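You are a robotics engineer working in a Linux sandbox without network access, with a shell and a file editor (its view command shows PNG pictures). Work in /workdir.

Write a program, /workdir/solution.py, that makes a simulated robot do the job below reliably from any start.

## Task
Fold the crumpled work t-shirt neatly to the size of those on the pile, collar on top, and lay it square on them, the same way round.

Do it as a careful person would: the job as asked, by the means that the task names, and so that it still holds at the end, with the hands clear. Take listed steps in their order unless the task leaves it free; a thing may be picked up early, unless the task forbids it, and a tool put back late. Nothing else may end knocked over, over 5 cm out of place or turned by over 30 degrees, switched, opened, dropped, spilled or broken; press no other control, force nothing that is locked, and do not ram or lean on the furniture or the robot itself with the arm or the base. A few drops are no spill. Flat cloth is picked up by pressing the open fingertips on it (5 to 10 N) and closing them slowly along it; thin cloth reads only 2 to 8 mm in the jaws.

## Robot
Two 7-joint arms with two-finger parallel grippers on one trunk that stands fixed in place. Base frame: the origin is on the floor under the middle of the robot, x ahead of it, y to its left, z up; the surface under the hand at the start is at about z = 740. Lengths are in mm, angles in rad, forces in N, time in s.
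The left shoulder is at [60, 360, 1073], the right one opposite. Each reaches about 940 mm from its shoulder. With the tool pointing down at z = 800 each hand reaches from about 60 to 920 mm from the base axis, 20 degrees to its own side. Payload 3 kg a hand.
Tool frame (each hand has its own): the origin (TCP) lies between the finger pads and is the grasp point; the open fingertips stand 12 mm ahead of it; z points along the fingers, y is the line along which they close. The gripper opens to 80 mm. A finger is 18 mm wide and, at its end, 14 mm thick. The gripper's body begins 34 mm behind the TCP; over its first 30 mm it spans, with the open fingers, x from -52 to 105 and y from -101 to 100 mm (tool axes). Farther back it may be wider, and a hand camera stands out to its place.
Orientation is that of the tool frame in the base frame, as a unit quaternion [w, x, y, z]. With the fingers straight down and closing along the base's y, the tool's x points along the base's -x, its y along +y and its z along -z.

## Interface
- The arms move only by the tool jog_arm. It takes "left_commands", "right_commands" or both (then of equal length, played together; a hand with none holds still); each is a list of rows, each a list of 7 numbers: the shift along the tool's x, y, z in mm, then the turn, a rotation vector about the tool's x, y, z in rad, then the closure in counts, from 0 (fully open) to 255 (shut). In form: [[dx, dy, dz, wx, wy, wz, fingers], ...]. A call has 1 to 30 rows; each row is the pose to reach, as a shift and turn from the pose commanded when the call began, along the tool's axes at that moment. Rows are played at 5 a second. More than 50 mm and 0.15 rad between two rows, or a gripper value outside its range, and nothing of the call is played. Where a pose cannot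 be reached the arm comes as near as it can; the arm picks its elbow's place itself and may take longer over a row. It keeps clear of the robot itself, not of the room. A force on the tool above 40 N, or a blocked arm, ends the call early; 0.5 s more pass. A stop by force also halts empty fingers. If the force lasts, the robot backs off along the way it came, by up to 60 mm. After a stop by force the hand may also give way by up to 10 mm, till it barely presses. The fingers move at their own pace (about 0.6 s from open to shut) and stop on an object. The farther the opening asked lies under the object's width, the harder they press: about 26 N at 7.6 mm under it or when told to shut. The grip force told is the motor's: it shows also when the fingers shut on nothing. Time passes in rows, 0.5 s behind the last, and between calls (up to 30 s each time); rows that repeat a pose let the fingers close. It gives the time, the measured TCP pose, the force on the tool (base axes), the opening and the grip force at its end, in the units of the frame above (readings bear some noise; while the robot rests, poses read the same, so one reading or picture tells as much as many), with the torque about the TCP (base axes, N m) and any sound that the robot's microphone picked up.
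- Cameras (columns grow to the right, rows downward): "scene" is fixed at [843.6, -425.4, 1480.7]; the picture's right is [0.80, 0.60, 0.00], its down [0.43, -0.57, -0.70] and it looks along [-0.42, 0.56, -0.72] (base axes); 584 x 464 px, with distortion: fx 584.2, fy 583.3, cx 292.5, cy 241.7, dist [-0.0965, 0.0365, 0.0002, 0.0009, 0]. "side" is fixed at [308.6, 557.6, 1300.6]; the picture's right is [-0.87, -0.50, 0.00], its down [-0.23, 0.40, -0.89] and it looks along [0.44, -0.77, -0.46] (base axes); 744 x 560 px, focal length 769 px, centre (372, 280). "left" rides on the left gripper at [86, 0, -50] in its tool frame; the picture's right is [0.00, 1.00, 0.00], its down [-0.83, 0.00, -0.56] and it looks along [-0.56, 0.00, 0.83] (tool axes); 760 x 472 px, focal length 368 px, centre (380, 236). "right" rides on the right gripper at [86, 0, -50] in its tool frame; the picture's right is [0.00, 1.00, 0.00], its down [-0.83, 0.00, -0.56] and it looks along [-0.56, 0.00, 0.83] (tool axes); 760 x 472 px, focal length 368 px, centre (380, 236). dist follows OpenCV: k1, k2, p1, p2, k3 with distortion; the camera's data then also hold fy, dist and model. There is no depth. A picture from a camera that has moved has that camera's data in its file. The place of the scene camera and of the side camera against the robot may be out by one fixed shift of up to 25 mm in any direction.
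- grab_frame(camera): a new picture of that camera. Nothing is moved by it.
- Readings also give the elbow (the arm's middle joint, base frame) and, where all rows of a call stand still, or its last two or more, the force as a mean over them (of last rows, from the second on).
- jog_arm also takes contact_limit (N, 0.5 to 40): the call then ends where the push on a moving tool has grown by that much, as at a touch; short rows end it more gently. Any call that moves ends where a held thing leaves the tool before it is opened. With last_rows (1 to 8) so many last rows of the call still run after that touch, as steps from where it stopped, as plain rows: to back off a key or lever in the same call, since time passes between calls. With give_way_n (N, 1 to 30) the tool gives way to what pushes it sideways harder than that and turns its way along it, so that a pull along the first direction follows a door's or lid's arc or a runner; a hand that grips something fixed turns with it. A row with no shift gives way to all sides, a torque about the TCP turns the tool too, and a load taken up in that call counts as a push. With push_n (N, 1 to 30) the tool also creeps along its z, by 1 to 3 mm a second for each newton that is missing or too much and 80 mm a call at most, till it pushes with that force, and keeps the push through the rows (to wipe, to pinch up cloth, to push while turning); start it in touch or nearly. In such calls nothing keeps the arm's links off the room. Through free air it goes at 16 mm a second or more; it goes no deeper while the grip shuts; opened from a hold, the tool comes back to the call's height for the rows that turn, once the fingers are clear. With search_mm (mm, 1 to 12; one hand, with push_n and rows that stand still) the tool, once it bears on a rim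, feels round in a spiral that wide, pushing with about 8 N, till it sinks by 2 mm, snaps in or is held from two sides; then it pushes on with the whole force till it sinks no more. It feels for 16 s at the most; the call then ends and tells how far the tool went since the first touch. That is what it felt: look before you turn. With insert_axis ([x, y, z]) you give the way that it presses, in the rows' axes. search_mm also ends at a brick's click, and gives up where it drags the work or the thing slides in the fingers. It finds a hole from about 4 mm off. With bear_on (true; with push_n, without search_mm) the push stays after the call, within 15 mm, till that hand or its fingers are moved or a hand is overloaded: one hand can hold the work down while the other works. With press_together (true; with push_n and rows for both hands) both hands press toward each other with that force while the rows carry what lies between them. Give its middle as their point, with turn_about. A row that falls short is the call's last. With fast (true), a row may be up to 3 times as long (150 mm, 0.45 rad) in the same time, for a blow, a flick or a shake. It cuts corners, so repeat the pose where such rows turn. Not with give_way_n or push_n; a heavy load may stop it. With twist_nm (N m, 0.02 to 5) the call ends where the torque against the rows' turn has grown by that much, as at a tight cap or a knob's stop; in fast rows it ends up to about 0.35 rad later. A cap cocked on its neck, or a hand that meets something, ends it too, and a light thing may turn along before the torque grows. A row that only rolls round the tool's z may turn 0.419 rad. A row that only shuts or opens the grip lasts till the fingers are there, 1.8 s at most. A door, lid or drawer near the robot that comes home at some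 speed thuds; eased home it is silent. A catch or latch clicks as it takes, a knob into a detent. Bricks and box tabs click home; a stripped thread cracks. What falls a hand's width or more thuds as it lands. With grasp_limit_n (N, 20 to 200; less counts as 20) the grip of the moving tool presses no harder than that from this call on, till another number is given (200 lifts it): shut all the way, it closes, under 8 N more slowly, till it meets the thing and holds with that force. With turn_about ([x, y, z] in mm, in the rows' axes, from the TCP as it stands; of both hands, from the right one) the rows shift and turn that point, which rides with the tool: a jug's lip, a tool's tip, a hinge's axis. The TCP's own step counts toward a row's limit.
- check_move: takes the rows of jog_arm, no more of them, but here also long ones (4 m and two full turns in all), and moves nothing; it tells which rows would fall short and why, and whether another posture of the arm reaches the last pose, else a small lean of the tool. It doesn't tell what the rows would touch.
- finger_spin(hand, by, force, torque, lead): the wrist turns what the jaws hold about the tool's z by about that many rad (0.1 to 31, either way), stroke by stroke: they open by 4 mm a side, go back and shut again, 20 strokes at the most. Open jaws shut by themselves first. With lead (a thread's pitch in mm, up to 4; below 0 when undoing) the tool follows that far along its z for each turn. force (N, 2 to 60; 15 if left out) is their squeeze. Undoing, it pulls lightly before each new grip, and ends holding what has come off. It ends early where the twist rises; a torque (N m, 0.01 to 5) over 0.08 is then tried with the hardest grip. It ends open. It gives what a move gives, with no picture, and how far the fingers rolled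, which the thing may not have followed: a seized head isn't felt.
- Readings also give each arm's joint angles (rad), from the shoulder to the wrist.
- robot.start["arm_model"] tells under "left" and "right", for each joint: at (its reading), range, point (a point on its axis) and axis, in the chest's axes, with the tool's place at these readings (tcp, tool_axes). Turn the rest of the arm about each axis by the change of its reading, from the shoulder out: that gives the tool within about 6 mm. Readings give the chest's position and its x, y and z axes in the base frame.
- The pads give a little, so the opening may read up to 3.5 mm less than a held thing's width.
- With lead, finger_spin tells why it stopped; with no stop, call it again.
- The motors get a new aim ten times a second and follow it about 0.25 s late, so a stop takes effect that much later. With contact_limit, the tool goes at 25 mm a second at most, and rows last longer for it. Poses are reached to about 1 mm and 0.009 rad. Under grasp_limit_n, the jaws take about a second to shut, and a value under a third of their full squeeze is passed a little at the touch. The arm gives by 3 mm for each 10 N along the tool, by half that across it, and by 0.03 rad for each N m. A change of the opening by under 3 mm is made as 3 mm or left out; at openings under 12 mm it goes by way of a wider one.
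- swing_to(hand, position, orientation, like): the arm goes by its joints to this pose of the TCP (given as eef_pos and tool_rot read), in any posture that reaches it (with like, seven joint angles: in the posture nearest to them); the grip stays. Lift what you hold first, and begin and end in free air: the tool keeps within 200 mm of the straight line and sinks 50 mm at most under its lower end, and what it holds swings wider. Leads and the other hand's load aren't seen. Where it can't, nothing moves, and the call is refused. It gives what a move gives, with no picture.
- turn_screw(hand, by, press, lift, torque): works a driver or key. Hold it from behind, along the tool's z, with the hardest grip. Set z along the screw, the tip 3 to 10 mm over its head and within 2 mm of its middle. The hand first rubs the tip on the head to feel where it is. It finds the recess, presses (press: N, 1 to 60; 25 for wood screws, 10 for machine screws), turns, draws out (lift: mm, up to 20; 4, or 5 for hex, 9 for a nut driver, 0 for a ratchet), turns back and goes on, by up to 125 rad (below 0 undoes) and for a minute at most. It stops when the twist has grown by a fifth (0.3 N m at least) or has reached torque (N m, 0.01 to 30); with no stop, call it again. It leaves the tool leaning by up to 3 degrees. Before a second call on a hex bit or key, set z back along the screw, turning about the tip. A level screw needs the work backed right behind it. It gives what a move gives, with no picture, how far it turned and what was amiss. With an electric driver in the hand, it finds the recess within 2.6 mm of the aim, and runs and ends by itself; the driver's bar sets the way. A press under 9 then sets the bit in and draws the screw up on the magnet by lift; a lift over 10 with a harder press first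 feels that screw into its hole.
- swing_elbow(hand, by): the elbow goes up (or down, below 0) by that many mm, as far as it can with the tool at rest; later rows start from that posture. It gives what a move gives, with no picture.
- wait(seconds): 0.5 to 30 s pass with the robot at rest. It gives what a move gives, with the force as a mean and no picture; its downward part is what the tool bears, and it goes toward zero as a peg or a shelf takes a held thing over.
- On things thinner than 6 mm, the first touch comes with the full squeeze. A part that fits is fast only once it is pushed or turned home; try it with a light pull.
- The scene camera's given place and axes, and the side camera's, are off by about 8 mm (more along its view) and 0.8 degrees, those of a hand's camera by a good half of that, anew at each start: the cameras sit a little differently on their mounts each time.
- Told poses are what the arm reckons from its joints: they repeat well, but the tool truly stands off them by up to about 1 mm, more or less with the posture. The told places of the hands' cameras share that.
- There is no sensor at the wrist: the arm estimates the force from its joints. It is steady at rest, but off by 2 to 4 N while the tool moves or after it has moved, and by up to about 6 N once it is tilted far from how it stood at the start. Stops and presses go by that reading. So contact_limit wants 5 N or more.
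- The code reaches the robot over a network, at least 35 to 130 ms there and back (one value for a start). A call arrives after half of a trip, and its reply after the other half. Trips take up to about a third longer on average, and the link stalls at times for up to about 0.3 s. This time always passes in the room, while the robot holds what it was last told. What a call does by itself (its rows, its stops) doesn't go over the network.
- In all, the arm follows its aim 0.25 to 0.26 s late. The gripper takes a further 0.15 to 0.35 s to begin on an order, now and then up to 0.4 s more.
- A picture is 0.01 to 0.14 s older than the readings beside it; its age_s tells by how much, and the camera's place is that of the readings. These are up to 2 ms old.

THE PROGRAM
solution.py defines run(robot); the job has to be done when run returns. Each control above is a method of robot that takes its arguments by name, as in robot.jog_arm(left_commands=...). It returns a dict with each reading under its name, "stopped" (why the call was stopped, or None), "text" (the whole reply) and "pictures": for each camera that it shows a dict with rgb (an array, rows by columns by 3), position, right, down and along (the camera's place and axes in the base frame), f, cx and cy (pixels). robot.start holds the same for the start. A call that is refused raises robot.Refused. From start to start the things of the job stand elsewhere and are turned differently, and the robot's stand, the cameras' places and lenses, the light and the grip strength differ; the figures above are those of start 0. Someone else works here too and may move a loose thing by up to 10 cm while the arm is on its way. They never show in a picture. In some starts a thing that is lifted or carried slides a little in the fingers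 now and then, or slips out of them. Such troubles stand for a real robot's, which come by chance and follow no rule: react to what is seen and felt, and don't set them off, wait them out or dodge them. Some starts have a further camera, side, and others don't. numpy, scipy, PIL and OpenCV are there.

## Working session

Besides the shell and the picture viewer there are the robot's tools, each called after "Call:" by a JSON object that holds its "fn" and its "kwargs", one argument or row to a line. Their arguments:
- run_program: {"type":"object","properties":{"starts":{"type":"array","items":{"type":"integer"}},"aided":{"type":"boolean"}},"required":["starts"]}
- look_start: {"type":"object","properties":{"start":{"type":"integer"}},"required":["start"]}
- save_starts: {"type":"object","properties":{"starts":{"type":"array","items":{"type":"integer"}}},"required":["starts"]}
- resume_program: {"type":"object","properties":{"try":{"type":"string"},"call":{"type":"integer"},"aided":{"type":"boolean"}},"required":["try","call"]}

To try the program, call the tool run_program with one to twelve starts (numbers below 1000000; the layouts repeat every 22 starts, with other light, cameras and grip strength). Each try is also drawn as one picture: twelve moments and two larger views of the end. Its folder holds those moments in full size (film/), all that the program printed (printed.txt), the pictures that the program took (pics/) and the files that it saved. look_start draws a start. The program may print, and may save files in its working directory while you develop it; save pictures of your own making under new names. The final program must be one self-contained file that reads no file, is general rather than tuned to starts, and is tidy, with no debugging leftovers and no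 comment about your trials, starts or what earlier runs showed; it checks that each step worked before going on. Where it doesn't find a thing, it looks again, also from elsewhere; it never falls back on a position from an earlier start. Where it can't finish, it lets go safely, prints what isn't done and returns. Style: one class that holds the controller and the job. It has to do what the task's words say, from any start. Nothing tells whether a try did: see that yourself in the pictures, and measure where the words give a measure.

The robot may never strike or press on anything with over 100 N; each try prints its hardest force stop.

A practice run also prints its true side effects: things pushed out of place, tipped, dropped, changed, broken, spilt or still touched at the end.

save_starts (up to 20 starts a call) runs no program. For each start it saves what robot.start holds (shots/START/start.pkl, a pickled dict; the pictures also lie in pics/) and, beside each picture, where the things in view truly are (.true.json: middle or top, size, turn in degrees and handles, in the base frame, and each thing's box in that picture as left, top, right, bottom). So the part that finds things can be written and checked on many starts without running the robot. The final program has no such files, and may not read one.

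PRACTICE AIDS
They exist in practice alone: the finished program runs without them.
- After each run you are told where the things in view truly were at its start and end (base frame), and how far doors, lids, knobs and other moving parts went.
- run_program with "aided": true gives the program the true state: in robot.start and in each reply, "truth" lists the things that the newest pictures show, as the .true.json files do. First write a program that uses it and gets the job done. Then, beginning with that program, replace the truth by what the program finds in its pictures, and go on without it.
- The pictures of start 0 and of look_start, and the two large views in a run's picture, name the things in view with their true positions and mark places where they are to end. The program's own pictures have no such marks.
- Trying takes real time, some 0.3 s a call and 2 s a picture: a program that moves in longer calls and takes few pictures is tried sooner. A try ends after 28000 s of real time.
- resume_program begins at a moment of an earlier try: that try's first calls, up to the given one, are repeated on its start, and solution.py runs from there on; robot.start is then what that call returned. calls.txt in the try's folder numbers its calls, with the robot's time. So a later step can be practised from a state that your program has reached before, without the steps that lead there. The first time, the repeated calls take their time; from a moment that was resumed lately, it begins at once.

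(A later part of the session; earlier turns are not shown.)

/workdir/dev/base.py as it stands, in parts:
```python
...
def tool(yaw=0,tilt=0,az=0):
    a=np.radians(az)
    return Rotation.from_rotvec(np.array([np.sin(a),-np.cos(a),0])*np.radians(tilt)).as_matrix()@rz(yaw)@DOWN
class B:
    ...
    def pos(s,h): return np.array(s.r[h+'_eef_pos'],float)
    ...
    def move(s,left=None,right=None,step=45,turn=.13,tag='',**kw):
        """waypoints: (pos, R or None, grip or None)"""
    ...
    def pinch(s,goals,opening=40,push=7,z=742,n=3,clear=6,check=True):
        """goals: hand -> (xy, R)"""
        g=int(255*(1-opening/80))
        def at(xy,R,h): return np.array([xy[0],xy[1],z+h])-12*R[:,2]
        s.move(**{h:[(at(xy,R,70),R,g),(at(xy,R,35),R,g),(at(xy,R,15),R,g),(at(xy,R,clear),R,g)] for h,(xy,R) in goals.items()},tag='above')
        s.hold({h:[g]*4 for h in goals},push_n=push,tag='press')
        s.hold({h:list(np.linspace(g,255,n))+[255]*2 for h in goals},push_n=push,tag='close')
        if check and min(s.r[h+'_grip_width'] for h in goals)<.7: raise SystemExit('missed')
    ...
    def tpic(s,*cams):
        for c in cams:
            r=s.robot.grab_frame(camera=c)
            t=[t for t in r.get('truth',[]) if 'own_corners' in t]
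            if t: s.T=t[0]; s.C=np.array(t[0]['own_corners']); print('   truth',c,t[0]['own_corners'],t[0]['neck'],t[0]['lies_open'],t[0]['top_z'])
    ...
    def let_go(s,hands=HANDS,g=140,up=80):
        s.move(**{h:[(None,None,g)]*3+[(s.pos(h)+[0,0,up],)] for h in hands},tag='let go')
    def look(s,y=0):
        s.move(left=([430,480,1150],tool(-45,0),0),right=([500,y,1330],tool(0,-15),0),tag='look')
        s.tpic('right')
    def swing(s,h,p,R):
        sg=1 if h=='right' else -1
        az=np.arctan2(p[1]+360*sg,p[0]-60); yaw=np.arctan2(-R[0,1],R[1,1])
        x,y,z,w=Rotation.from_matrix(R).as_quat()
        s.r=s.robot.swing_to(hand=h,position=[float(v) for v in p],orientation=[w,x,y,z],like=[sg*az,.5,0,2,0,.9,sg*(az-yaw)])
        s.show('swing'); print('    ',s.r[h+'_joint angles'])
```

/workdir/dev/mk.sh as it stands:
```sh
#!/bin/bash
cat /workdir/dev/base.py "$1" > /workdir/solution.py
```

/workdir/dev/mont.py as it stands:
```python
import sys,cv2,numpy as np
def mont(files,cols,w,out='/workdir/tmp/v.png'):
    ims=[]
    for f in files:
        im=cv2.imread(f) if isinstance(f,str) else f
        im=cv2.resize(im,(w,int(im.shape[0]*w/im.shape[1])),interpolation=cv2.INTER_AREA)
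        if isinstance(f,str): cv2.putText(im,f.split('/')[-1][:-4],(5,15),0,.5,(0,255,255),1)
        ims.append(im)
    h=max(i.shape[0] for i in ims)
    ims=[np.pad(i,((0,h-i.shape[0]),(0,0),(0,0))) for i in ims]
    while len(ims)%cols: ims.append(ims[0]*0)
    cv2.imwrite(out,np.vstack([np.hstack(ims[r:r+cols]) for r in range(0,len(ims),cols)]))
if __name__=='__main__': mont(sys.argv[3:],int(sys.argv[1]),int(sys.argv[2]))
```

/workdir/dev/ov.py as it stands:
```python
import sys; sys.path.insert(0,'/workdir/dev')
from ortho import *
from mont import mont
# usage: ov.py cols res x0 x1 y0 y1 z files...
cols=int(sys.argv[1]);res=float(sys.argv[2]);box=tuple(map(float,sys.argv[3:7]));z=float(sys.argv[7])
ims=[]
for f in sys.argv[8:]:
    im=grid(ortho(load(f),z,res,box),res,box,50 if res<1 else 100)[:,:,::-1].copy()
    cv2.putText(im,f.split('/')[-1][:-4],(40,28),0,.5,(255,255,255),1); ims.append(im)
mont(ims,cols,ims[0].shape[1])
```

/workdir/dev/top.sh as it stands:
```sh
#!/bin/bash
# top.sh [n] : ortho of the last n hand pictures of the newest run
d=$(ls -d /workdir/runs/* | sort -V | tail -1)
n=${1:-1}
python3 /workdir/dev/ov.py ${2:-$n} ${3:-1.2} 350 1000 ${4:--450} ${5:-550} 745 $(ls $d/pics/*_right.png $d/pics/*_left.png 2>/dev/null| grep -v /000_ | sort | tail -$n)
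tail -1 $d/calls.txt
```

Call:
{"fn": "run_program", "kwargs": {
  "starts": [1]
}}

```text
start 1: the program ran to its end; ended at 25 s after 30 calls; force stops 0; side effects: none; picture: runs/031_start1/film.png
truly, at the start (base frame, mm): blue work t-shirt middle [597.0, -1.0, 752.0], its own corners (two of the hem, then the upper outer ends) [[538.0, -256.0, 741.0], [691.0, -136.0, 742.0], [669.0, 151.0, 744.0], [567.0, -210.0, 741.0]], the middle of its top edge [706.0, 130.0, 742.0], 33% lying open
truly, at the end (base frame, mm): blue work t-shirt middle [597.0, -1.0, 752.0], its own corners (two of the hem, then the upper outer ends) [[538.0, -256.0, 741.0], [691.0, -136.0, 742.0], [669.0, 151.0, 744.0], [567.0, -210.0, 741.0]], the middle of its top edge [706.0, 130.0, 742.0], 33% lying open; folded work t-shirt middle [735.0, -543.0, 769.0], turned -79.0 degrees; folded work t-shirt middle [740.0, -543.0, 749.0], turned -82.0 degrees
     [0.175, -0.061, 0.162, 2.564, 0.122, 0.433, -0.293]
     [0.166, 0.771, -0.031, 1.497, 0.014, 0.791, 0.133]
530 -260 elbows [256.0, 137.0, 1209.0] [336.0, -317.0, 1241.9]
near 20 far 0 14 left hand would fall short: row 3, 4, 5, 6, 7 (row 3: the arm would meet the other arm; short by 15.0 mm and 0.0 rad; another posture of the arm reach
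near 35 far 0 16 every row is in reach
near 50 far 0 16 every row is in reach
near 35 far 20 16 every row is in reach
near 50 far 35 16 every row is in reach
530 -260 elbows [256.1, 138.1, 1210.0] [353.0, -473.0, 1162.1]
near 20 far 0 14 every row is in reach
near 35 far 0 16 every row is in reach
near 50 far 0 16 every row is in reach
near 35 far 20 16 every row is in reach
near 50 far 35 16 every row is in reach
     [0.141, -0.061, 0.194, 2.562, 0.131, 0.435, -0.297]
     [0.586, 0.494, -0.323, 2.028, 0.232, 0.572, 0.117]
400 -200 elbows [214.0, 180.0, 1298.2] [256.1, -261.1, 1314.0]
near 20 far 0 13 every row is in reach
near 35 far 0 15 every row is in reach
near 50 far 0 15 every row is in reach
near 35 far 20 15 every row is in reach
near 50 far 35 15 every row is in reach
400 -200 elbows [214.0, 180.0, 1298.2] [311.1, -496.0, 1232.1]
near 20 far 0 13 every row is in reach
near 35 far 0 15 every row is in reach
near 50 far 0 15 every row is in reach
near 35 far 20 15 every row is in reach
near 50 far 35 15 every row is in reach
```

```bash
cd /workdir; d=$(ls -d runs/* | sort -V | tail -1); cat $d/printed.txt | cut -c1-200
```

```text
     [0.175, -0.061, 0.162, 2.564, 0.122, 0.433, -0.293]
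     [0.166, 0.771, -0.031, 1.497, 0.014, 0.791, 0.133]
530 -260 elbows [256.0, 137.0, 1209.0] [336.0, -317.0, 1241.9]
near 20 far 0 14 left hand would fall short: row 3, 4, 5, 6, 7 (row 3: the arm would meet the other arm; short by 15.0 mm and 0.0 rad; another posture of the arm reach
near 35 far 0 16 every row is in reach
near 50 far 0 16 every row is in reach
near 35 far 20 16 every row is in reach
near 50 far 35 16 every row is in reach
530 -260 elbows [256.1, 138.1, 1210.0] [353.0, -473.0, 1162.1]
near 20 far 0 14 every row is in reach
near 35 far 0 16 every row is in reach
near 50 far 0 16 every row is in reach
near 35 far 20 16 every row is in reach
near 50 far 35 16 every row is in reach
     [0.141, -0.061, 0.194, 2.562, 0.131, 0.435, -0.297]
     [0.586, 0.494, -0.323, 2.028, 0.232, 0.572, 0.117]
400 -200 elbows [214.0, 180.0, 1298.2] [256.1, -261.1, 1314.0]
near 20 far 0 13 every row is in reach
near 35 far 0 15 every row is in reach
near 50 far 0 15 every row is in reach
near 35 far 20 15 every row is in reach
near 50 far 35 15 every row is in reach
400 -200 elbows [214.0, 180.0, 1298.2] [311.1, -496.0, 1232.1]
near 20 far 0 13 every row is in reach
near 35 far 0 15 every row is in reach
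near 50 far 0 15 every row is in reach
near 35 far 20 15 every row is in reach
near 50 far 35 15 every row is in reach
```

```bash
cd /workdir; cat > dev/e22.py <<'E'
def run(robot):
    b=B(robot)
    RL,RR=tool(-30,12,-30),tool(0,5,0)
    b.swing('right',[783,-263,900],RR); b.swing('left',[520,60,950],RL)
    b.move(left=([532,-262,860],),tag='pre')
    if b.pos('left')[1]>-250: return
    b.pinch({'right':((783,-262),RR),'left':((534,-262),RL)},opening=40,n=2,z=746)
    b.move(right=[([788,-262,800],),([790,-260,880],),([792,-255,1070],tool(0,10,0))],left=[([528,-262,800],),([524,-260,880],tool(-30,35,-70)),([522,-255,1070],tool(-30,40,-70))],step=30,tag='up')
    if b.pos('left')[2]<1050: return
    b.move(right=[([792,-184,1020],),([790,60,800],tool(25,20,25)),([788,70,785],)],left=[([522,-184,1020],),([522,60,800],tool(0)),([522,70,785],)],step=25,tag='over')
    b.let_go()
    b.look(-40)
E
dev/mk.sh dev/e22.py
```

```text
(no output)
```

Call:
{"fn": "resume_program", "kwargs": {
  "try": "023_start1",
  "call": 69,
  "aided": true
}}

```text
start 1: the program ran to its end; ended at 180 s after 11 calls; force stops 0; side effects: none; picture: runs/032_start1/film.png
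truly, at the start (base frame, mm): blue work t-shirt middle [597.0, -1.0, 752.0], its own corners (two of the hem, then the upper outer ends) [[538.0, -256.0, 741.0], [691.0, -136.0, 742.0], [669.0, 151.0, 744.0], [567.0, -210.0, 741.0]], the middle of its top edge [706.0, 130.0, 742.0], 33% lying open
truly, at the end (base frame, mm): blue work t-shirt middle [656.0, 23.0, 753.0], its own corners (two of the hem, then the upper outer ends) [[690.0, 74.0, 784.0], [540.0, 83.0, 779.0], [512.0, 149.0, 747.0], [716.0, 91.0, 745.0]], the middle of its top edge [659.0, 246.0, 742.0], 35% lying open
[144.7 real 3] swing stop=None l:[432.3, 478.1, 1149.8] F[0.2, 0.0, -0.6] w80.0 r:[783.3, -262.3, 900.1] F[-1.0, 0.7, 0.3] w80.0
     [0.175, 0.7, -0.047, 1.511, 0.021, 0.841, 0.126]
[150.0 real 6] swing stop=None l:[520.0, 60.0, 950.0] F[0.3, 0.0, -0.9] w80.0 r:[783.3, -262.6, 899.9] F[0.4, 0.2, -1.1] w80.0
     [0.623, 0.098, -0.044, 2.358, -0.017, 0.476, 0.07]
[152.1 real 8] pre stop=None l:[532.0, -261.2, 861.3] F[0.4, 0.4, -0.9] w80.0 r:[783.2, -262.6, 900.0] F[0.3, -0.2, 0.2] w80.0
[153.7 real 13] above stop=None l:[532.2, -261.5, 763.2] F[-0.3, 0.5, -0.8] w40.0 r:[781.7, -261.4, 764.0] F[0.4, 0.5, 2.5] w40.0
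[155.1 real 21] press stop=None l:[534.1, -263.1, 758.0] F[-1.9, 2.6, 5.3] w39.9 r:[782.4, -261.6, 759.1] F[-0.1, 0.2, 1.9] w40.0
[161.2 real 61] close stop=None l:[534.5, -263.5, 757.7] F[-0.1, 0.0, 6.9] w3.0 r:[782.8, -260.1, 756.1] F[-1.4, 4.2, 6.7] w3.9
[164.4 real 85] up stop=None l:[523.2, -254.3, 1064.3] F[0.8, 0.5, -2.7] w2.7 r:[791.5, -254.8, 1066.5] F[-0.6, 0.0, -0.3] w3.6
[170.1 real 122] over stop=None l:[523.5, 68.4, 784.4] F[0.6, -1.2, -0.9] w2.7 r:[788.1, 68.8, 785.9] F[-0.9, 0.1, 0.9] w3.5
[177.2 real 164] let go stop=None l:[523.7, 69.0, 864.2] F[-1.0, -0.6, -1.4] w35.8 r:[788.1, 69.6, 865.2] F[-0.4, 0.5, 0.6] w36.5
[180.4 real 166] look stop=None l:[430.9, 480.7, 1149.0] F[0.2, 0.1, -2.0] w79.7 r:[502.6, -40.8, 1330.4] F[-0.4, -0.5, -0.5] w79.8
   truth right [[690.0, 74.0, 784.0], [540.0, 83.0, 779.0], [512.0, 149.0, 747.0], [716.0, 91.0, 745.0]] [659.0, 246.0, 742.0] 0.35 796.0
```

```bash
cd /workdir; dev/top.sh 1 1 1.1 -350 350
```

```text
80 180.4 s grab_frame
```

View /workdir/tmp/v.png

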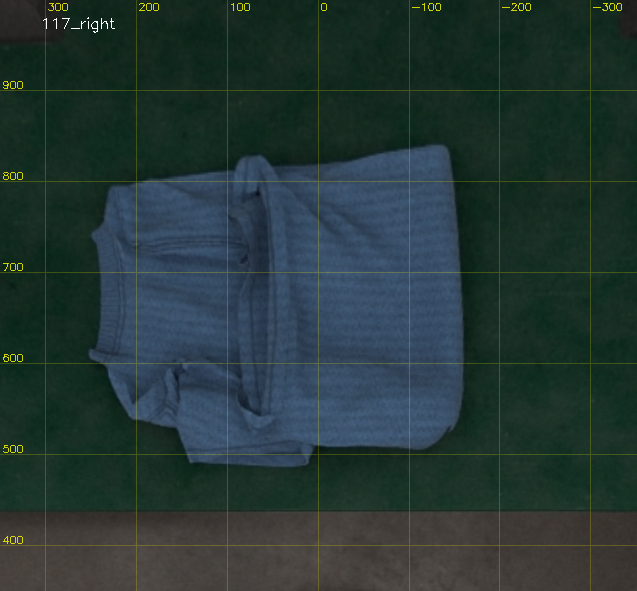

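```bash
cd /workdir; ls; ls dev runs | head -100; cat dev/base.py; cat dev/mk.sh dev/top.sh
```

```text
dev
pics
runs
shots
solution.py
start0
tmp
dev:
base.py
e1.py
e10.py
e11.py
e12.py
e13.py
e14.py
e15.py
e16.py
e17.py
e18.py
e19.py
e2.py
e20.py
e21.py
e22.py
e23.py
e3.py
e4.py
e5.py
e6.py
e7.py
e8.py
e9.py
kin.py
last.sh
mk.sh
mont.py
ortho.py
ov.py
top.sh

runs:
003_start1
004_start1
005_start1
006_start1
007_start1
008_start1
009_start1
010_start1
011_start1
012_start1
013_start1
014_start11
014_start4
014_start9
015_start4
015_start9
016_start1
017_start1
018_start1
019_start1
020_start1
021_start1
022_start1
023_start1
024_start1
025_start1
026_start1
027_start1
028_start1
029_start1
030_start1
031_start1
032_start1
import time, json, pickle
import numpy as np, cv2
from scipy.spatial.transform import Rotation, Slerp
DOWN=np.diag([-1.,1,-1])
HANDS=('left','right')
def rz(d): return Rotation.from_euler('z',d,degrees=True).as_matrix()
def tool(yaw=0,tilt=0,az=0):
    a=np.radians(az)
    return Rotation.from_rotvec(np.array([np.sin(a),-np.cos(a),0])*np.radians(tilt)).as_matrix()@rz(yaw)@DOWN
class B:
    def __init__(s,robot):
        s.robot=robot; s.r=robot.start; s.t0=time.time(); s.n=0
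        s.grip={h:(255 if s.r[h+'_grip_width']<15 else int(round(255*(1-s.r[h+'_grip_width']/80)))) for h in HANDS}
    def pos(s,h): return np.array(s.r[h+'_eef_pos'],float)
    def rot(s,h):
        w,x,y,z=s.r[h+'_tool_rot']; return Rotation.from_quat([x,y,z,w]).as_matrix()
    def show(s,tag=''):
        r=s.r
        print(f"[{r['clock']:.1f} real {time.time()-s.t0:.0f}] {tag} stop={r['stopped']}",*[f"{h[0]}:{r[h+'_eef_pos']} F{r[h+'_ft_force']} w{r[h+'_grip_width']}" for h in HANDS],flush=True)
    def play(s,tracks,tag='',**kw):
        n=len(next(iter(tracks.values())))
        for k in range(0,n,30):
            cmd={}
            for h,tr in tracks.items():
                p0,R0=s.pos(h),s.rot(h)
                cmd[h+'_commands']=[[*map(float,R0.T@(p-p0)),*map(float,Rotation.from_matrix(R0.T@R).as_rotvec()),int(g)] for p,R,g in tr[k:k+30]]
                s.grip[h]=tr[k:k+30][-1][2]
            s.r=s.robot.jog_arm(**cmd,**kw)
            s.show(tag)
            if s.r['stopped']: print(s.r['text']); break
        return s.r
    def move(s,left=None,right=None,step=45,turn=.13,tag='',**kw):
        """waypoints: (pos, R or None, grip or None)"""
        goals={h:(w if isinstance(w,list) else [w]) for h,w in (('left',left),('right',right)) if w is not None}
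        cur={h:(s.pos(h),s.rot(h),s.grip[h]) for h in goals}
        tracks={h:[] for h in goals}
        for i in range(len(next(iter(goals.values())))):
            nxt={}
            n=1
            for h in goals:
                w=list(goals[h][i])+[None,None]
                nxt[h]=(cur[h][0] if w[0] is None else np.array(w[0],float),cur[h][1] if w[1] is None else w[1],cur[h][2] if w[2] is None else w[2])
                n=max(n,int(np.ceil(np.linalg.norm(nxt[h][0]-cur[h][0])/step)),int(np.ceil(Rotation.from_matrix(cur[h][1].T@nxt[h][1]).magnitude()/turn)))
            for h in goals:
                a,b=cur[h],nxt[h]; rv=Rotation.from_matrix(a[1].T@b[1]).as_rotvec()
                for k in range(1,n+1):
                    t=k/n
                    tracks[h].append((a[0]+t*(b[0]-a[0]),a[1]@Rotation.from_rotvec(t*rv).as_matrix(),round(a[2]+t*(b[2]-a[2]))))
            cur=nxt
        return s.play(tracks,tag,**kw)
    def hold(s,grips,tag='',**kw):
        cmd={h+'_commands':[[0,0,0,0,0,0,int(g)] for g in gs] for h,gs in grips.items()}
        for h,gs in grips.items(): s.grip[h]=int(gs[-1])
        s.r=s.robot.jog_arm(**cmd,**kw); s.show(tag); return s.r
    def pic(s,*cams):
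        out=[]
        for c in cams:
            t=time.time(); r=s.robot.grab_frame(camera=c); out.append(r['pictures'][c])
        return out
    def truth(s):
        for t in s.r.get('truth',[]): print('   ',t)
    def pinch(s,goals,opening=40,push=7,z=742,n=3,clear=6,check=True):
        """goals: hand -> (xy, R)"""
        g=int(255*(1-opening/80))
        def at(xy,R,h): return np.array([xy[0],xy[1],z+h])-12*R[:,2]
        s.move(**{h:[(at(xy,R,70),R,g),(at(xy,R,35),R,g),(at(xy,R,15),R,g),(at(xy,R,clear),R,g)] for h,(xy,R) in goals.items()},tag='above')
        s.hold({h:[g]*4 for h in goals},push_n=push,tag='press')
        s.hold({h:list(np.linspace(g,255,n))+[255]*2 for h in goals},push_n=push,tag='close')
        if check and min(s.r[h+'_grip_width'] for h in goals)<.7: raise SystemExit('missed')
    def over(s,h='right',p=None):
        p=p or ([480,-60,1350] if h=='right' else [480,200,1350])
        s.move(**{h:(p,tool(0,-15))},tag='over',step=48); return s.pic(h)[0]
    def own(s):
        t=[t for t in s.r.get('truth',[]) if 'own_corners' in t]
        return np.array(t[0]['own_corners']) if t else None
    def tpic(s,*cams):
        for c in cams:
            r=s.robot.grab_frame(camera=c)
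            t=[t for t in r.get('truth',[]) if 'own_corners' in t]
            if t: s.T=t[0]; s.C=np.array(t[0]['own_corners']); print('   truth',c,t[0]['own_corners'],t[0]['neck'],t[0]['lies_open'],t[0]['top_z'])
    def arc(s,start,end,height,R,n=6,z0=757,z1=768):
        out=[]
        for k in range(1,n+1):
            t=(1-np.cos(np.pi*k/n))/2
            p=np.array(start,float)*(1-t)+np.array(end,float)*t
            out.append(([p[0],p[1],z0+(z1-z0)*t+height*np.sin(np.pi*k/n)],R(t) if callable(R) else R))
        return out
    def let_go(s,hands=HANDS,g=140,up=80):
        s.move(**{h:[(None,None,g)]*3+[(s.pos(h)+[0,0,up],)] for h in hands},tag='let go')
    def look(s,y=0):
        s.move(left=([430,480,1150],tool(-45,0),0),right=([500,y,1330],tool(0,-15),0),tag='look')
        s.tpic('right')
    def swing(s,h,p,R):
        sg=1 if h=='right' else -1
        az=np.arctan2(p[1]+360*sg,p[0]-60); yaw=np.arctan2(-R[0,1],R[1,1])
        x,y,z,w=Rotation.from_matrix(R).as_quat()
        s.r=s.robot.swing_to(hand=h,position=[float(v) for v in p],orientation=[w,x,y,z],like=[sg*az,.5,0,2,0,.9,sg*(az-yaw)])
        s.show('swing'); print('    ',s.r[h+'_joint angles'])
#!/bin/bash
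cat /workdir/dev/base.py "$1" > /workdir/solution.py
#!/bin/bash
# top.sh [n] : ortho of the last n hand pictures of the newest run
d=$(ls -d /workdir/runs/* | sort -V | tail -1)
n=${1:-1}
python3 /workdir/dev/ov.py ${2:-$n} ${3:-1.2} 350 1000 ${4:--450} ${5:-550} 745 $(ls $d/pics/*_right.png $d/pics/*_left.png 2>/dev/null| grep -v /000_ | sort | tail -$n)
tail -1 $d/calls.txt
```

```bash
cd /workdir; for f in e13 e14 e18 e19 e22; do echo "#### $f"; cat dev/$f.py; done; cat dev/ortho.py dev/ov.py
```

```text
#### e13
def run(robot):
    b=B(robot)
    b.move(left=([560,210,950],tool(-45),170),right=([800,-270,950],tool(0,5),170),tag='pre')
    b.pinch({'left':((558,216),tool(-20)),'right':((868,-268),tool(0,10))},opening=40,n=3)
    b.move(left=[([570,230,850],),([560,330,1150],tool(-90,20,-90)),([450,330,1300],tool(-90,30,-90))],right=[([850,-260,850],),([600,-220,1150],tool(60,20,90)),([450,-220,1300],tool(90,30,90))],tag='lift')
    for y in (345,360,372,384,396,408):
        b.move(left=([450,y,1300],),right=([450,-220,1300],),step=6,tag='stretch')
        b.hold({'left':[255]*3,'right':[255]*3},tag='still')
        T=(b.r['right_ft_force'][1]-b.r['left_ft_force'][1])/2
        print('   T',y+220,T)
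        if T>5: break
    b.tpic('scene','side')
#### e14
def run(robot):
    b=B(robot)
    yl,yr=325,-280
    def both(xl,zl,xr,zr,t=None):
        return ([xl,yl,zl],None if t is None else tool(-90,t,0)),([xr,yr,zr],None if t is None else tool(90,t,0))
    P=[both(390,1280,390,1300,0),both(390,1110,390,1135),both(800,810,825,810,20),both(895,775,920,775,20)]
    b.move(left=[p[0] for p in P],right=[p[1] for p in P],step=40,tag='lay')
    b.tpic('side')
    P=[both(880,805,900,815),both(845,815,850,830,10),both(810,795,790,800,0),both(795,772,770,772)]
    b.move(left=[p[0] for p in P],right=[p[1] for p in P],step=20,tag='fold')
    b.move(left=[(None,None,150),(None,None,150),(None,None,150),([795,yl,850],),([500,450,1200],tool(-45,0),0)],right=[(None,None,150),(None,None,150),(None,None,150),([770,yr,850],),([500,0,1330],tool(0,-15),0)],tag='off')
    b.tpic('right')
#### e18
def run(robot):
    b=B(robot)
    b.move(left=([466,245,950],tool(-90),127),right=([488,-260,950],tool(90),127),tag='pre')
    b.pinch({'left':((466,245),tool(-90)),'right':((488,-260),tool(90))},opening=40,n=2)
    b.move(left=[([456,255,775],),([396,275,775],)],right=[([478,-265,775],),([418,-275,775],)],step=15,tag='taut')
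    b.tpic('side')
    b.move(left=b.arc((396,275),(570,270),70,None,z0=775),right=b.arc((418,-275),(580,-275),60,None,z0=775),step=25,tag='fold')
    b.let_go()
    b.look(-40)
#### e19
def run(robot):
    b=B(robot)
    RL,RR=tool(-35),tool(35,15,35)
    b.swing('right',[520,-60,950],RR); b.swing('left',[763,322,900],RL)
    b.move(right=([540,295,860],),tag='pre')
    if b.pos('right')[1]<280: return
    b.pinch({'left':((763,322),RL),'right':((542,300),RR)},opening=40,n=2,z=748)
    print(b.r['left_elbow'],b.r['right_elbow'])
    TL,TR=tool(0,0),tool(20,25,50)
    b.move(left=[([770,322,800],),([775,315,1000],TL),([775,310,1170],)],right=[([535,305,800],),([530,312,1000],TR),([530,310,1170],)],step=30,tag='up')
    b.tpic('scene','side')
    b.move(left=[([775,254,1100],),([775,-60,810],tool(-20,15,-20)),([775,-100,785],)],right=[([530,254,1100],),([530,-60,810],tool(0)),([530,-100,785],)],step=25,tag='over')
    b.let_go()
    b.look(-40)
#### e22
def run(robot):
    b=B(robot)
    RL,RR=tool(-30,12,-30),tool(0,5,0)
    b.swing('right',[783,-263,900],RR); b.swing('left',[520,60,950],RL)
    b.move(left=([532,-262,860],),tag='pre')
    if b.pos('left')[1]>-250: return
    b.pinch({'right':((783,-262),RR),'left':((534,-262),RL)},opening=40,n=2,z=746)
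    b.move(right=[([788,-262,800],),([790,-260,880],),([792,-255,1070],tool(0,10,0))],left=[([528,-262,800],),([524,-260,880],tool(-30,35,-70)),([522,-255,1070],tool(-30,40,-70))],step=30,tag='up')
    if b.pos('left')[2]<1050: return
    b.move(right=[([792,-184,1020],),([790,60,800],tool(25,20,25)),([788,70,785],)],left=[([522,-184,1020],),([522,60,800],tool(0)),([522,70,785],)],step=25,tag='over')
    b.let_go()
    b.look(-40)
import cv2,numpy as np,json,pickle
X0,X1,Y0,Y1=200,1350,-900,900
def load(png):
    c=json.load(open(png[:-4]+'.json')); c={k:(np.array(v) if isinstance(v,list) else v) for k,v in c.items()}
    c['rgb']=cv2.imread(png)[:,:,::-1]; return c
def project(c,P):
    d=P-c['position']; z=d@c['along']; x=d@c['right']/z; y=d@c['down']/z
    ok=z>10
    if 'dist' in c:
        k1,k2,p1,p2,k3=c['dist']; r=x*x+y*y; s=1+k1*r+k2*r*r+k3*r**3
        ok&=r<1
        x,y=x*s+2*p1*x*y+p2*(r+2*x*x),y*s+p1*(r+2*y*y)+2*p2*x*y
    return np.where(ok,c['f']*x+c['cx'],-99),np.where(ok,c.get('fy',c['f'])*y+c['cy'],-99)
def ortho(c,z=742,res=2,box=(X0,X1,Y0,Y1)):
    xs=np.arange(box[1],box[0],-res); ys=np.arange(box[3],box[2],-res)
    P=np.stack(list(np.meshgrid(xs,ys,indexing='ij'))+[np.full((len(xs),len(ys)),z)],-1).astype(float)
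    u,v=project(c,P)
    return cv2.remap(np.ascontiguousarray(c['rgb']),(u-.5).astype('f4'),(v-.5).astype('f4'),cv2.INTER_LINEAR)
def grid(im,res=2,box=(X0,X1,Y0,Y1),step=100):
    im=im.copy(); o=im.copy()
    for x in range(int(np.ceil(box[0]/step))*step,int(box[1]),step):
        r=int((box[1]-x)/res); cv2.line(o,(0,r),(im.shape[1],r),(255,255,0),1); cv2.putText(im,str(x),(2,r-2),0,.35,(255,255,0))
    for y in range(int(np.ceil(box[2]/step))*step,int(box[3]),step):
        r=int((box[3]-y)/res); cv2.line(o,(r,0),(r,im.shape[0]),(255,255,0),1); cv2.putText(im,str(y),(r+2,10),0,.35,(255,255,0))
    return cv2.addWeighted(im,.8,o,.2,0)
import sys; sys.path.insert(0,'/workdir/dev')
from ortho import *
from mont import mont
# usage: ov.py cols res x0 x1 y0 y1 z files...
cols=int(sys.argv[1]);res=float(sys.argv[2]);box=tuple(map(float,sys.argv[3:7]));z=float(sys.argv[7])
ims=[]
for f in sys.argv[8:]:
    im=grid(ortho(load(f),z,res,box),res,box,50 if res<1 else 100)[:,:,::-1].copy()
    cv2.putText(im,f.split('/')[-1][:-4],(40,28),0,.5,(255,255,255),1); ims.append(im)
mont(ims,cols,ims[0].shape[1])
```

```bash
cd /workdir; dev/top.sh 1 1 1.4 -750 500; cat runs/032_start1/printed.txt | tail -12; ls runs/032_start1 runs/032_start1/pics | tail -40
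```

```text
80 180.4 s grab_frame
     [0.175, 0.7, -0.047, 1.511, 0.021, 0.841, 0.126]
[150.0 real 6] swing stop=None l:[520.0, 60.0, 950.0] F[0.3, 0.0, -0.9] w80.0 r:[783.3, -262.6, 899.9] F[0.4, 0.2, -1.1] w80.0
     [0.623, 0.098, -0.044, 2.358, -0.017, 0.476, 0.07]
[152.1 real 8] pre stop=None l:[532.0, -261.2, 861.3] F[0.4, 0.4, -0.9] w80.0 r:[783.2, -262.6, 900.0] F[0.3, -0.2, 0.2] w80.0
[153.7 real 13] above stop=None l:[532.2, -261.5, 763.2] F[-0.3, 0.5, -0.8] w40.0 r:[781.7, -261.4, 764.0] F[0.4, 0.5, 2.5] w40.0
[155.1 real 21] press stop=None l:[534.1, -263.1, 758.0] F[-1.9, 2.6, 5.3] w39.9 r:[782.4, -261.6, 759.1] F[-0.1, 0.2, 1.9] w40.0
[161.2 real 61] close stop=None l:[534.5, -263.5, 757.7] F[-0.1, 0.0, 6.9] w3.0 r:[782.8, -260.1, 756.1] F[-1.4, 4.2, 6.7] w3.9
[164.4 real 85] up stop=None l:[523.2, -254.3, 1064.3] F[0.8, 0.5, -2.7] w2.7 r:[791.5, -254.8, 1066.5] F[-0.6, 0.0, -0.3] w3.6
[170.1 real 122] over stop=None l:[523.5, 68.4, 784.4] F[0.6, -1.2, -0.9] w2.7 r:[788.1, 68.8, 785.9] F[-0.9, 0.1, 0.9] w3.5
[177.2 real 164] let go stop=None l:[523.7, 69.0, 864.2] F[-1.0, -0.6, -1.4] w35.8 r:[788.1, 69.6, 865.2] F[-0.4, 0.5, 0.6] w36.5
[180.4 real 166] look stop=None l:[430.9, 480.7, 1149.0] F[0.2, 0.1, -2.0] w79.7 r:[502.6, -40.8, 1330.4] F[-0.4, -0.5, -0.5] w79.8
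   truth right [[690.0, 74.0, 784.0], [540.0, 83.0, 779.0], [512.0, 149.0, 747.0], [716.0, 91.0, 745.0]] [659.0, 246.0, 742.0] 0.35 796.0
runs/032_start1:
calls.txt
film
film.png
pics
printed.txt
solution.py

runs/032_start1/pics:
102_right.json
102_right.png
117_right.json
117_right.png
```

View /workdir/tmp/v.png

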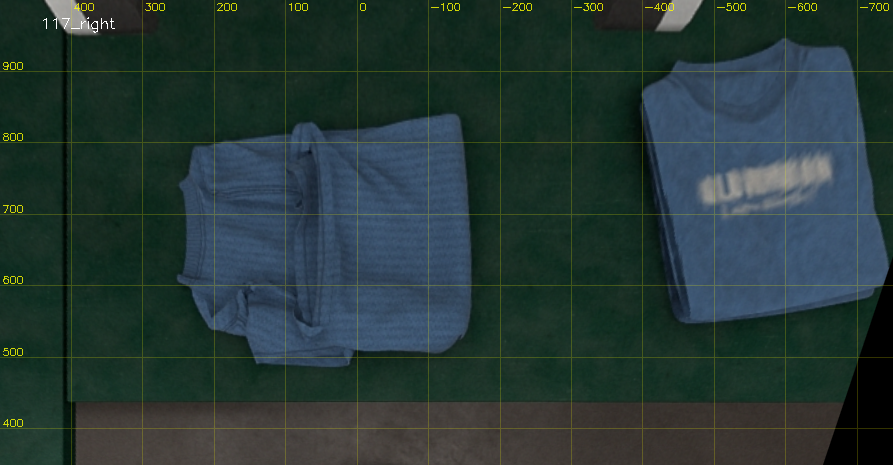

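View /workdir/start0/pics/000_scene.png

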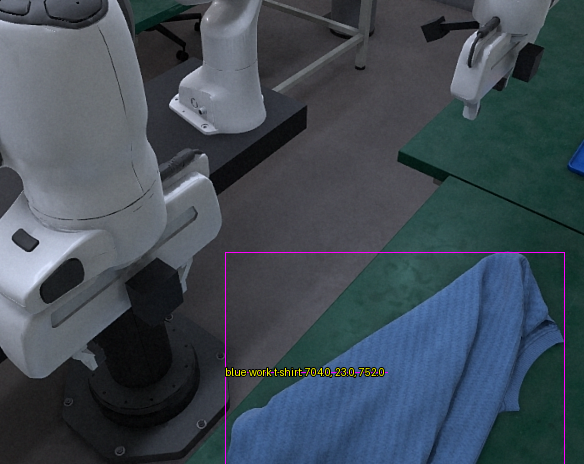

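```bash
cd /workdir; cat > dev/e24.py <<'E'
def run(robot):
    b=B(robot)
    RL,RR=tool(-5,0,0),tool(0,15,0)
    b.swing('right',[812,-132,900],RR); b.swing('left',[520,160,950],RL)
    b.move(left=([537,-143,860],),tag='pre')
    if b.pos('left')[1]>-135: return
    b.pinch({'right':((812,-133),RR),'left':((537,-144),RL)},opening=56,n=3,z=748)
    b.move(right=[([812,-125,800],),([805,-90,900],),([790,0,1060],tool(-15,20,10)),([760,20,1130],tool(-25,20,10))],left=[([537,-136,800],),([530,-95,900],tool(-10,20,-70)),([520,60,1060],tool(-15,25,-60)),([510,135,1130],tool(-25,20,-60))],step=30,tag='up')
    b.tpic('scene','side')
    b.move(right=[([690,20,1230],tool(-45,10,10)),([560,-80,1230],tool(-90,0,10))],left=[([495,215,1230],tool(-45,10,-30)),([560,195,1230],tool(-90,0,0))],step=30,tag='turn')
    b.tpic('scene','side')
    b.move(right=[([480,-80,1150],),([500,-80,1110],),([840,-80,790],tool(-90,20,0)),([860,-80,770],)],left=[([480,195,1150],),([500,195,1110],),([840,195,790],tool(-90,20,0)),([860,195,770],)],step=25,tag='lay')
    b.let_go()
    b.look(40)
E
dev/mk.sh dev/e24.py
```

```text
(no output)
```

Call:
{"fn": "resume_program", "kwargs": {
  "try": "032_start1",
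  "call": 80,
  "aided": true
}}

```text
start 1: the program ran to its end; ended at 188 s after 3 calls; force stops 0; side effects: none; picture: runs/033_start1/film.png
truly, at the start (base frame, mm): blue work t-shirt middle [597.0, -1.0, 752.0], its own corners (two of the hem, then the upper outer ends) [[538.0, -256.0, 741.0], [691.0, -136.0, 742.0], [669.0, 151.0, 744.0], [567.0, -210.0, 741.0]], the middle of its top edge [706.0, 130.0, 742.0], 33% lying open
truly, at the end (base frame, mm): blue work t-shirt middle [656.0, 23.0, 753.0], its own corners (two of the hem, then the upper outer ends) [[690.0, 74.0, 784.0], [540.0, 83.0, 779.0], [512.0, 149.0, 747.0], [716.0, 91.0, 745.0]], the middle of its top edge [659.0, 246.0, 742.0], 35% lying open; folded work t-shirt middle [735.0, -543.0, 769.0], turned -79.0 degrees
[183.4 real 1] swing stop=None l:[430.8, 480.4, 1149.3] F[0.9, 0.1, -1.4] w79.7 r:[812.4, -131.6, 899.5] F[-1.2, 0.5, 1.2] w79.8
     [0.419, 0.826, -0.154, 1.358, 0.047, 0.717, 0.295]
[185.8 real 2] swing stop=None l:[519.9, 160.5, 950.3] F[0.4, 0.1, -1.6] w79.7 r:[812.6, -132.0, 899.7] F[-0.1, -0.2, 0.4] w79.8
     [0.461, 0.037, -0.051, 2.368, 0.003, 0.74, 0.319]
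[187.6 real 3] pre stop=None l:[531.4, -40.2, 890.0] F[0.2, 0.4, -1.0] w79.7 r:[812.7, -132.7, 899.6] F[-0.1, 0.9, -0.9] w79.8
```

```bash
cd /workdir; python3 - <<'E'
import re
s=open('dev/e24.py').read()
s=s.replace("RL,RR=tool(-5,0,0),tool(0,15,0)","RL,RR=tool(-30,20,-30),tool(0,8,0)")
s=s.replace("[812,-132,900]","[812,-132,840]").replace("[537,-143,860]","[530,-143,830]").replace("[520,160,950]","[500,160,900]")
open('dev/e24.py','w').write(s)
E
dev/mk.sh dev/e24.py
```

```text
(no output)
```

Call:
{"fn": "resume_program", "kwargs": {
  "try": "032_start1",
  "call": 80,
  "aided": true
}}

```text
start 1: the program ran to its end; ended at 216 s after 16 calls; force stops 0; side effects: none; picture: runs/034_start1/film.png
truly, at the start (base frame, mm): blue work t-shirt middle [597.0, -1.0, 752.0], its own corners (two of the hem, then the upper outer ends) [[538.0, -256.0, 741.0], [691.0, -136.0, 742.0], [669.0, 151.0, 744.0], [567.0, -210.0, 741.0]], the middle of its top edge [706.0, 130.0, 742.0], 33% lying open
truly, at the end (base frame, mm): blue work t-shirt middle [702.0, 79.0, 753.0], its own corners (two of the hem, then the upper outer ends) [[634.0, -33.0, 743.0], [720.0, 252.0, 759.0], [573.0, 271.0, 750.0], [567.0, 25.0, 743.0]], the middle of its top edge [493.0, 76.0, 742.0], 40% lying open
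[184.0 real 1] swing stop=None l:[430.8, 480.5, 1149.3] F[1.0, 0.9, -1.6] w79.7 r:[812.1, -132.0, 840.7] F[-0.6, 0.3, 0.1] w79.8
     [0.335, 0.972, -0.052, 1.201, 0.005, 0.834, 0.311]
[186.4 real 2] swing stop=None l:[500.2, 160.5, 900.2] F[0.6, -0.1, -1.3] w79.7 r:[812.0, -132.2, 840.5] F[-0.3, -0.5, 0.6] w79.8
     [0.728, 0.063, -0.248, 2.658, 0.349, 0.082, -0.386]
[188.3 real 3] pre stop=None l:[530.2, -144.0, 831.1] F[0.1, 1.4, -0.9] w79.7 r:[811.9, -131.7, 840.2] F[-0.5, 0.0, 0.4] w79.8
[189.7 real 8] above stop=None l:[533.6, -141.5, 765.9] F[0.0, 0.7, 1.4] w56.6 r:[810.7, -133.4, 766.4] F[-1.0, -0.7, 0.3] w55.8
[191.1 real 14] press stop=None l:[534.7, -142.3, 764.0] F[-1.1, 1.2, 4.6] w56.7 r:[811.2, -133.5, 759.3] F[0.4, 1.0, 3.1] w55.9
[194.4 real 34] close stop=None l:[537.5, -141.1, 762.7] F[1.9, 2.9, 7.3] w6.6 r:[813.1, -133.6, 757.5] F[-1.0, 0.1, 8.1] w3.5
[198.6 real 56] up stop=None l:[511.1, 134.0, 1126.1] F[-0.2, 0.5, -2.7] w6.0 r:[757.8, 20.0, 1125.3] F[0.6, -0.3, -1.1] w3.2
   truth scene [[689.0, 89.0, 861.0], [479.0, 184.0, 895.0], [456.0, 162.0, 799.0], [678.0, 59.0, 856.0]] [656.0, 145.0, 742.0] 0.1 1130.0
   truth side [[690.0, 91.0, 862.0], [479.0, 182.0, 895.0], [457.0, 154.0, 798.0], [677.0, 59.0, 855.0]] [656.0, 145.0, 742.0] 0.1 1130.0
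[201.7 real 75] turn stop=None l:[560.7, 194.6, 1230.0] F[0.2, 0.9, -1.4] w5.5 r:[560.8, -79.6, 1229.3] F[0.4, 1.7, -0.7] w3.2
   truth scene [[601.0, -21.0, 960.0], [582.0, 257.0, 1005.0], [539.0, 259.0, 904.0], [539.0, 30.0, 927.0]] [554.0, 75.0, 813.0] 0.1 1237.0
   truth side [[603.0, -21.0, 960.0], [580.0, 256.0, 1005.0], [533.0, 262.0, 905.0], [539.0, 29.0, 926.0]] [550.0, 75.0, 813.0] 0.1 1237.0
[210.0 real 122] lay stop=None l:[858.6, 192.3, 771.8] F[-3.0, -1.8, 2.5] w5.5 r:[858.5, -79.2, 770.4] F[-1.7, 0.0, 0.8] w3.2
[212.7 real 135] let go stop=None l:[858.6, 192.7, 849.6] F[-0.3, 1.5, -2.0] w36.4 r:[857.6, -79.9, 850.6] F[-0.4, 1.9, 0.4] w36.3
[216.2 real 137] look stop=None l:[429.6, 480.8, 1148.1] F[-0.3, -0.2, -1.6] w80.0 r:[510.5, 42.0, 1315.1] F[-0.4, 0.1, 0.5] w79.6
   truth right [[634.0, -33.0, 743.0], [720.0, 252.0, 759.0], [573.0, 271.0, 750.0], [567.0, 25.0, 743.0]] [493.0, 76.0, 742.0] 0.4 793.0
```

```bash
cd /workdir; dev/top.sh 1 1 1.2 -250 400; cp tmp/v.png tmp/a.png; cat dev/mont.py; d=runs/034_start1/pics; python3 - <<'E'
import cv2,glob,numpy as np
fs=sorted(glob.glob('/workdir/runs/034_start1/pics/*_s*.png'))
ims=[cv2.resize(cv2.imread(f),(440,340)) for f in fs]
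a=cv2.imread('/workdir/tmp/a.png'); a=cv2.resize(a,(680,680))
cv2.imwrite('/workdir/tmp/v.png',np.hstack([np.vstack([np.hstack(ims[:2]),np.hstack(ims[2:4])]),a]))
E
```

```text
96 216.3 s grab_frame
import sys,cv2,numpy as np
def mont(files,cols,w,out='/workdir/tmp/v.png'):
    ims=[]
    for f in files:
        im=cv2.imread(f) if isinstance(f,str) else f
        im=cv2.resize(im,(w,int(im.shape[0]*w/im.shape[1])),interpolation=cv2.INTER_AREA)
        if isinstance(f,str): cv2.putText(im,f.split('/')[-1][:-4],(5,15),0,.5,(0,255,255),1)
        ims.append(im)
    h=max(i.shape[0] for i in ims)
    ims=[np.pad(i,((0,h-i.shape[0]),(0,0),(0,0))) for i in ims]
    while len(ims)%cols: ims.append(ims[0]*0)
    cv2.imwrite(out,np.vstack([np.hstack(ims[r:r+cols]) for r in range(0,len(ims),cols)]))
if __name__=='__main__': mont(sys.argv[3:],int(sys.argv[1]),int(sys.argv[2]))
```

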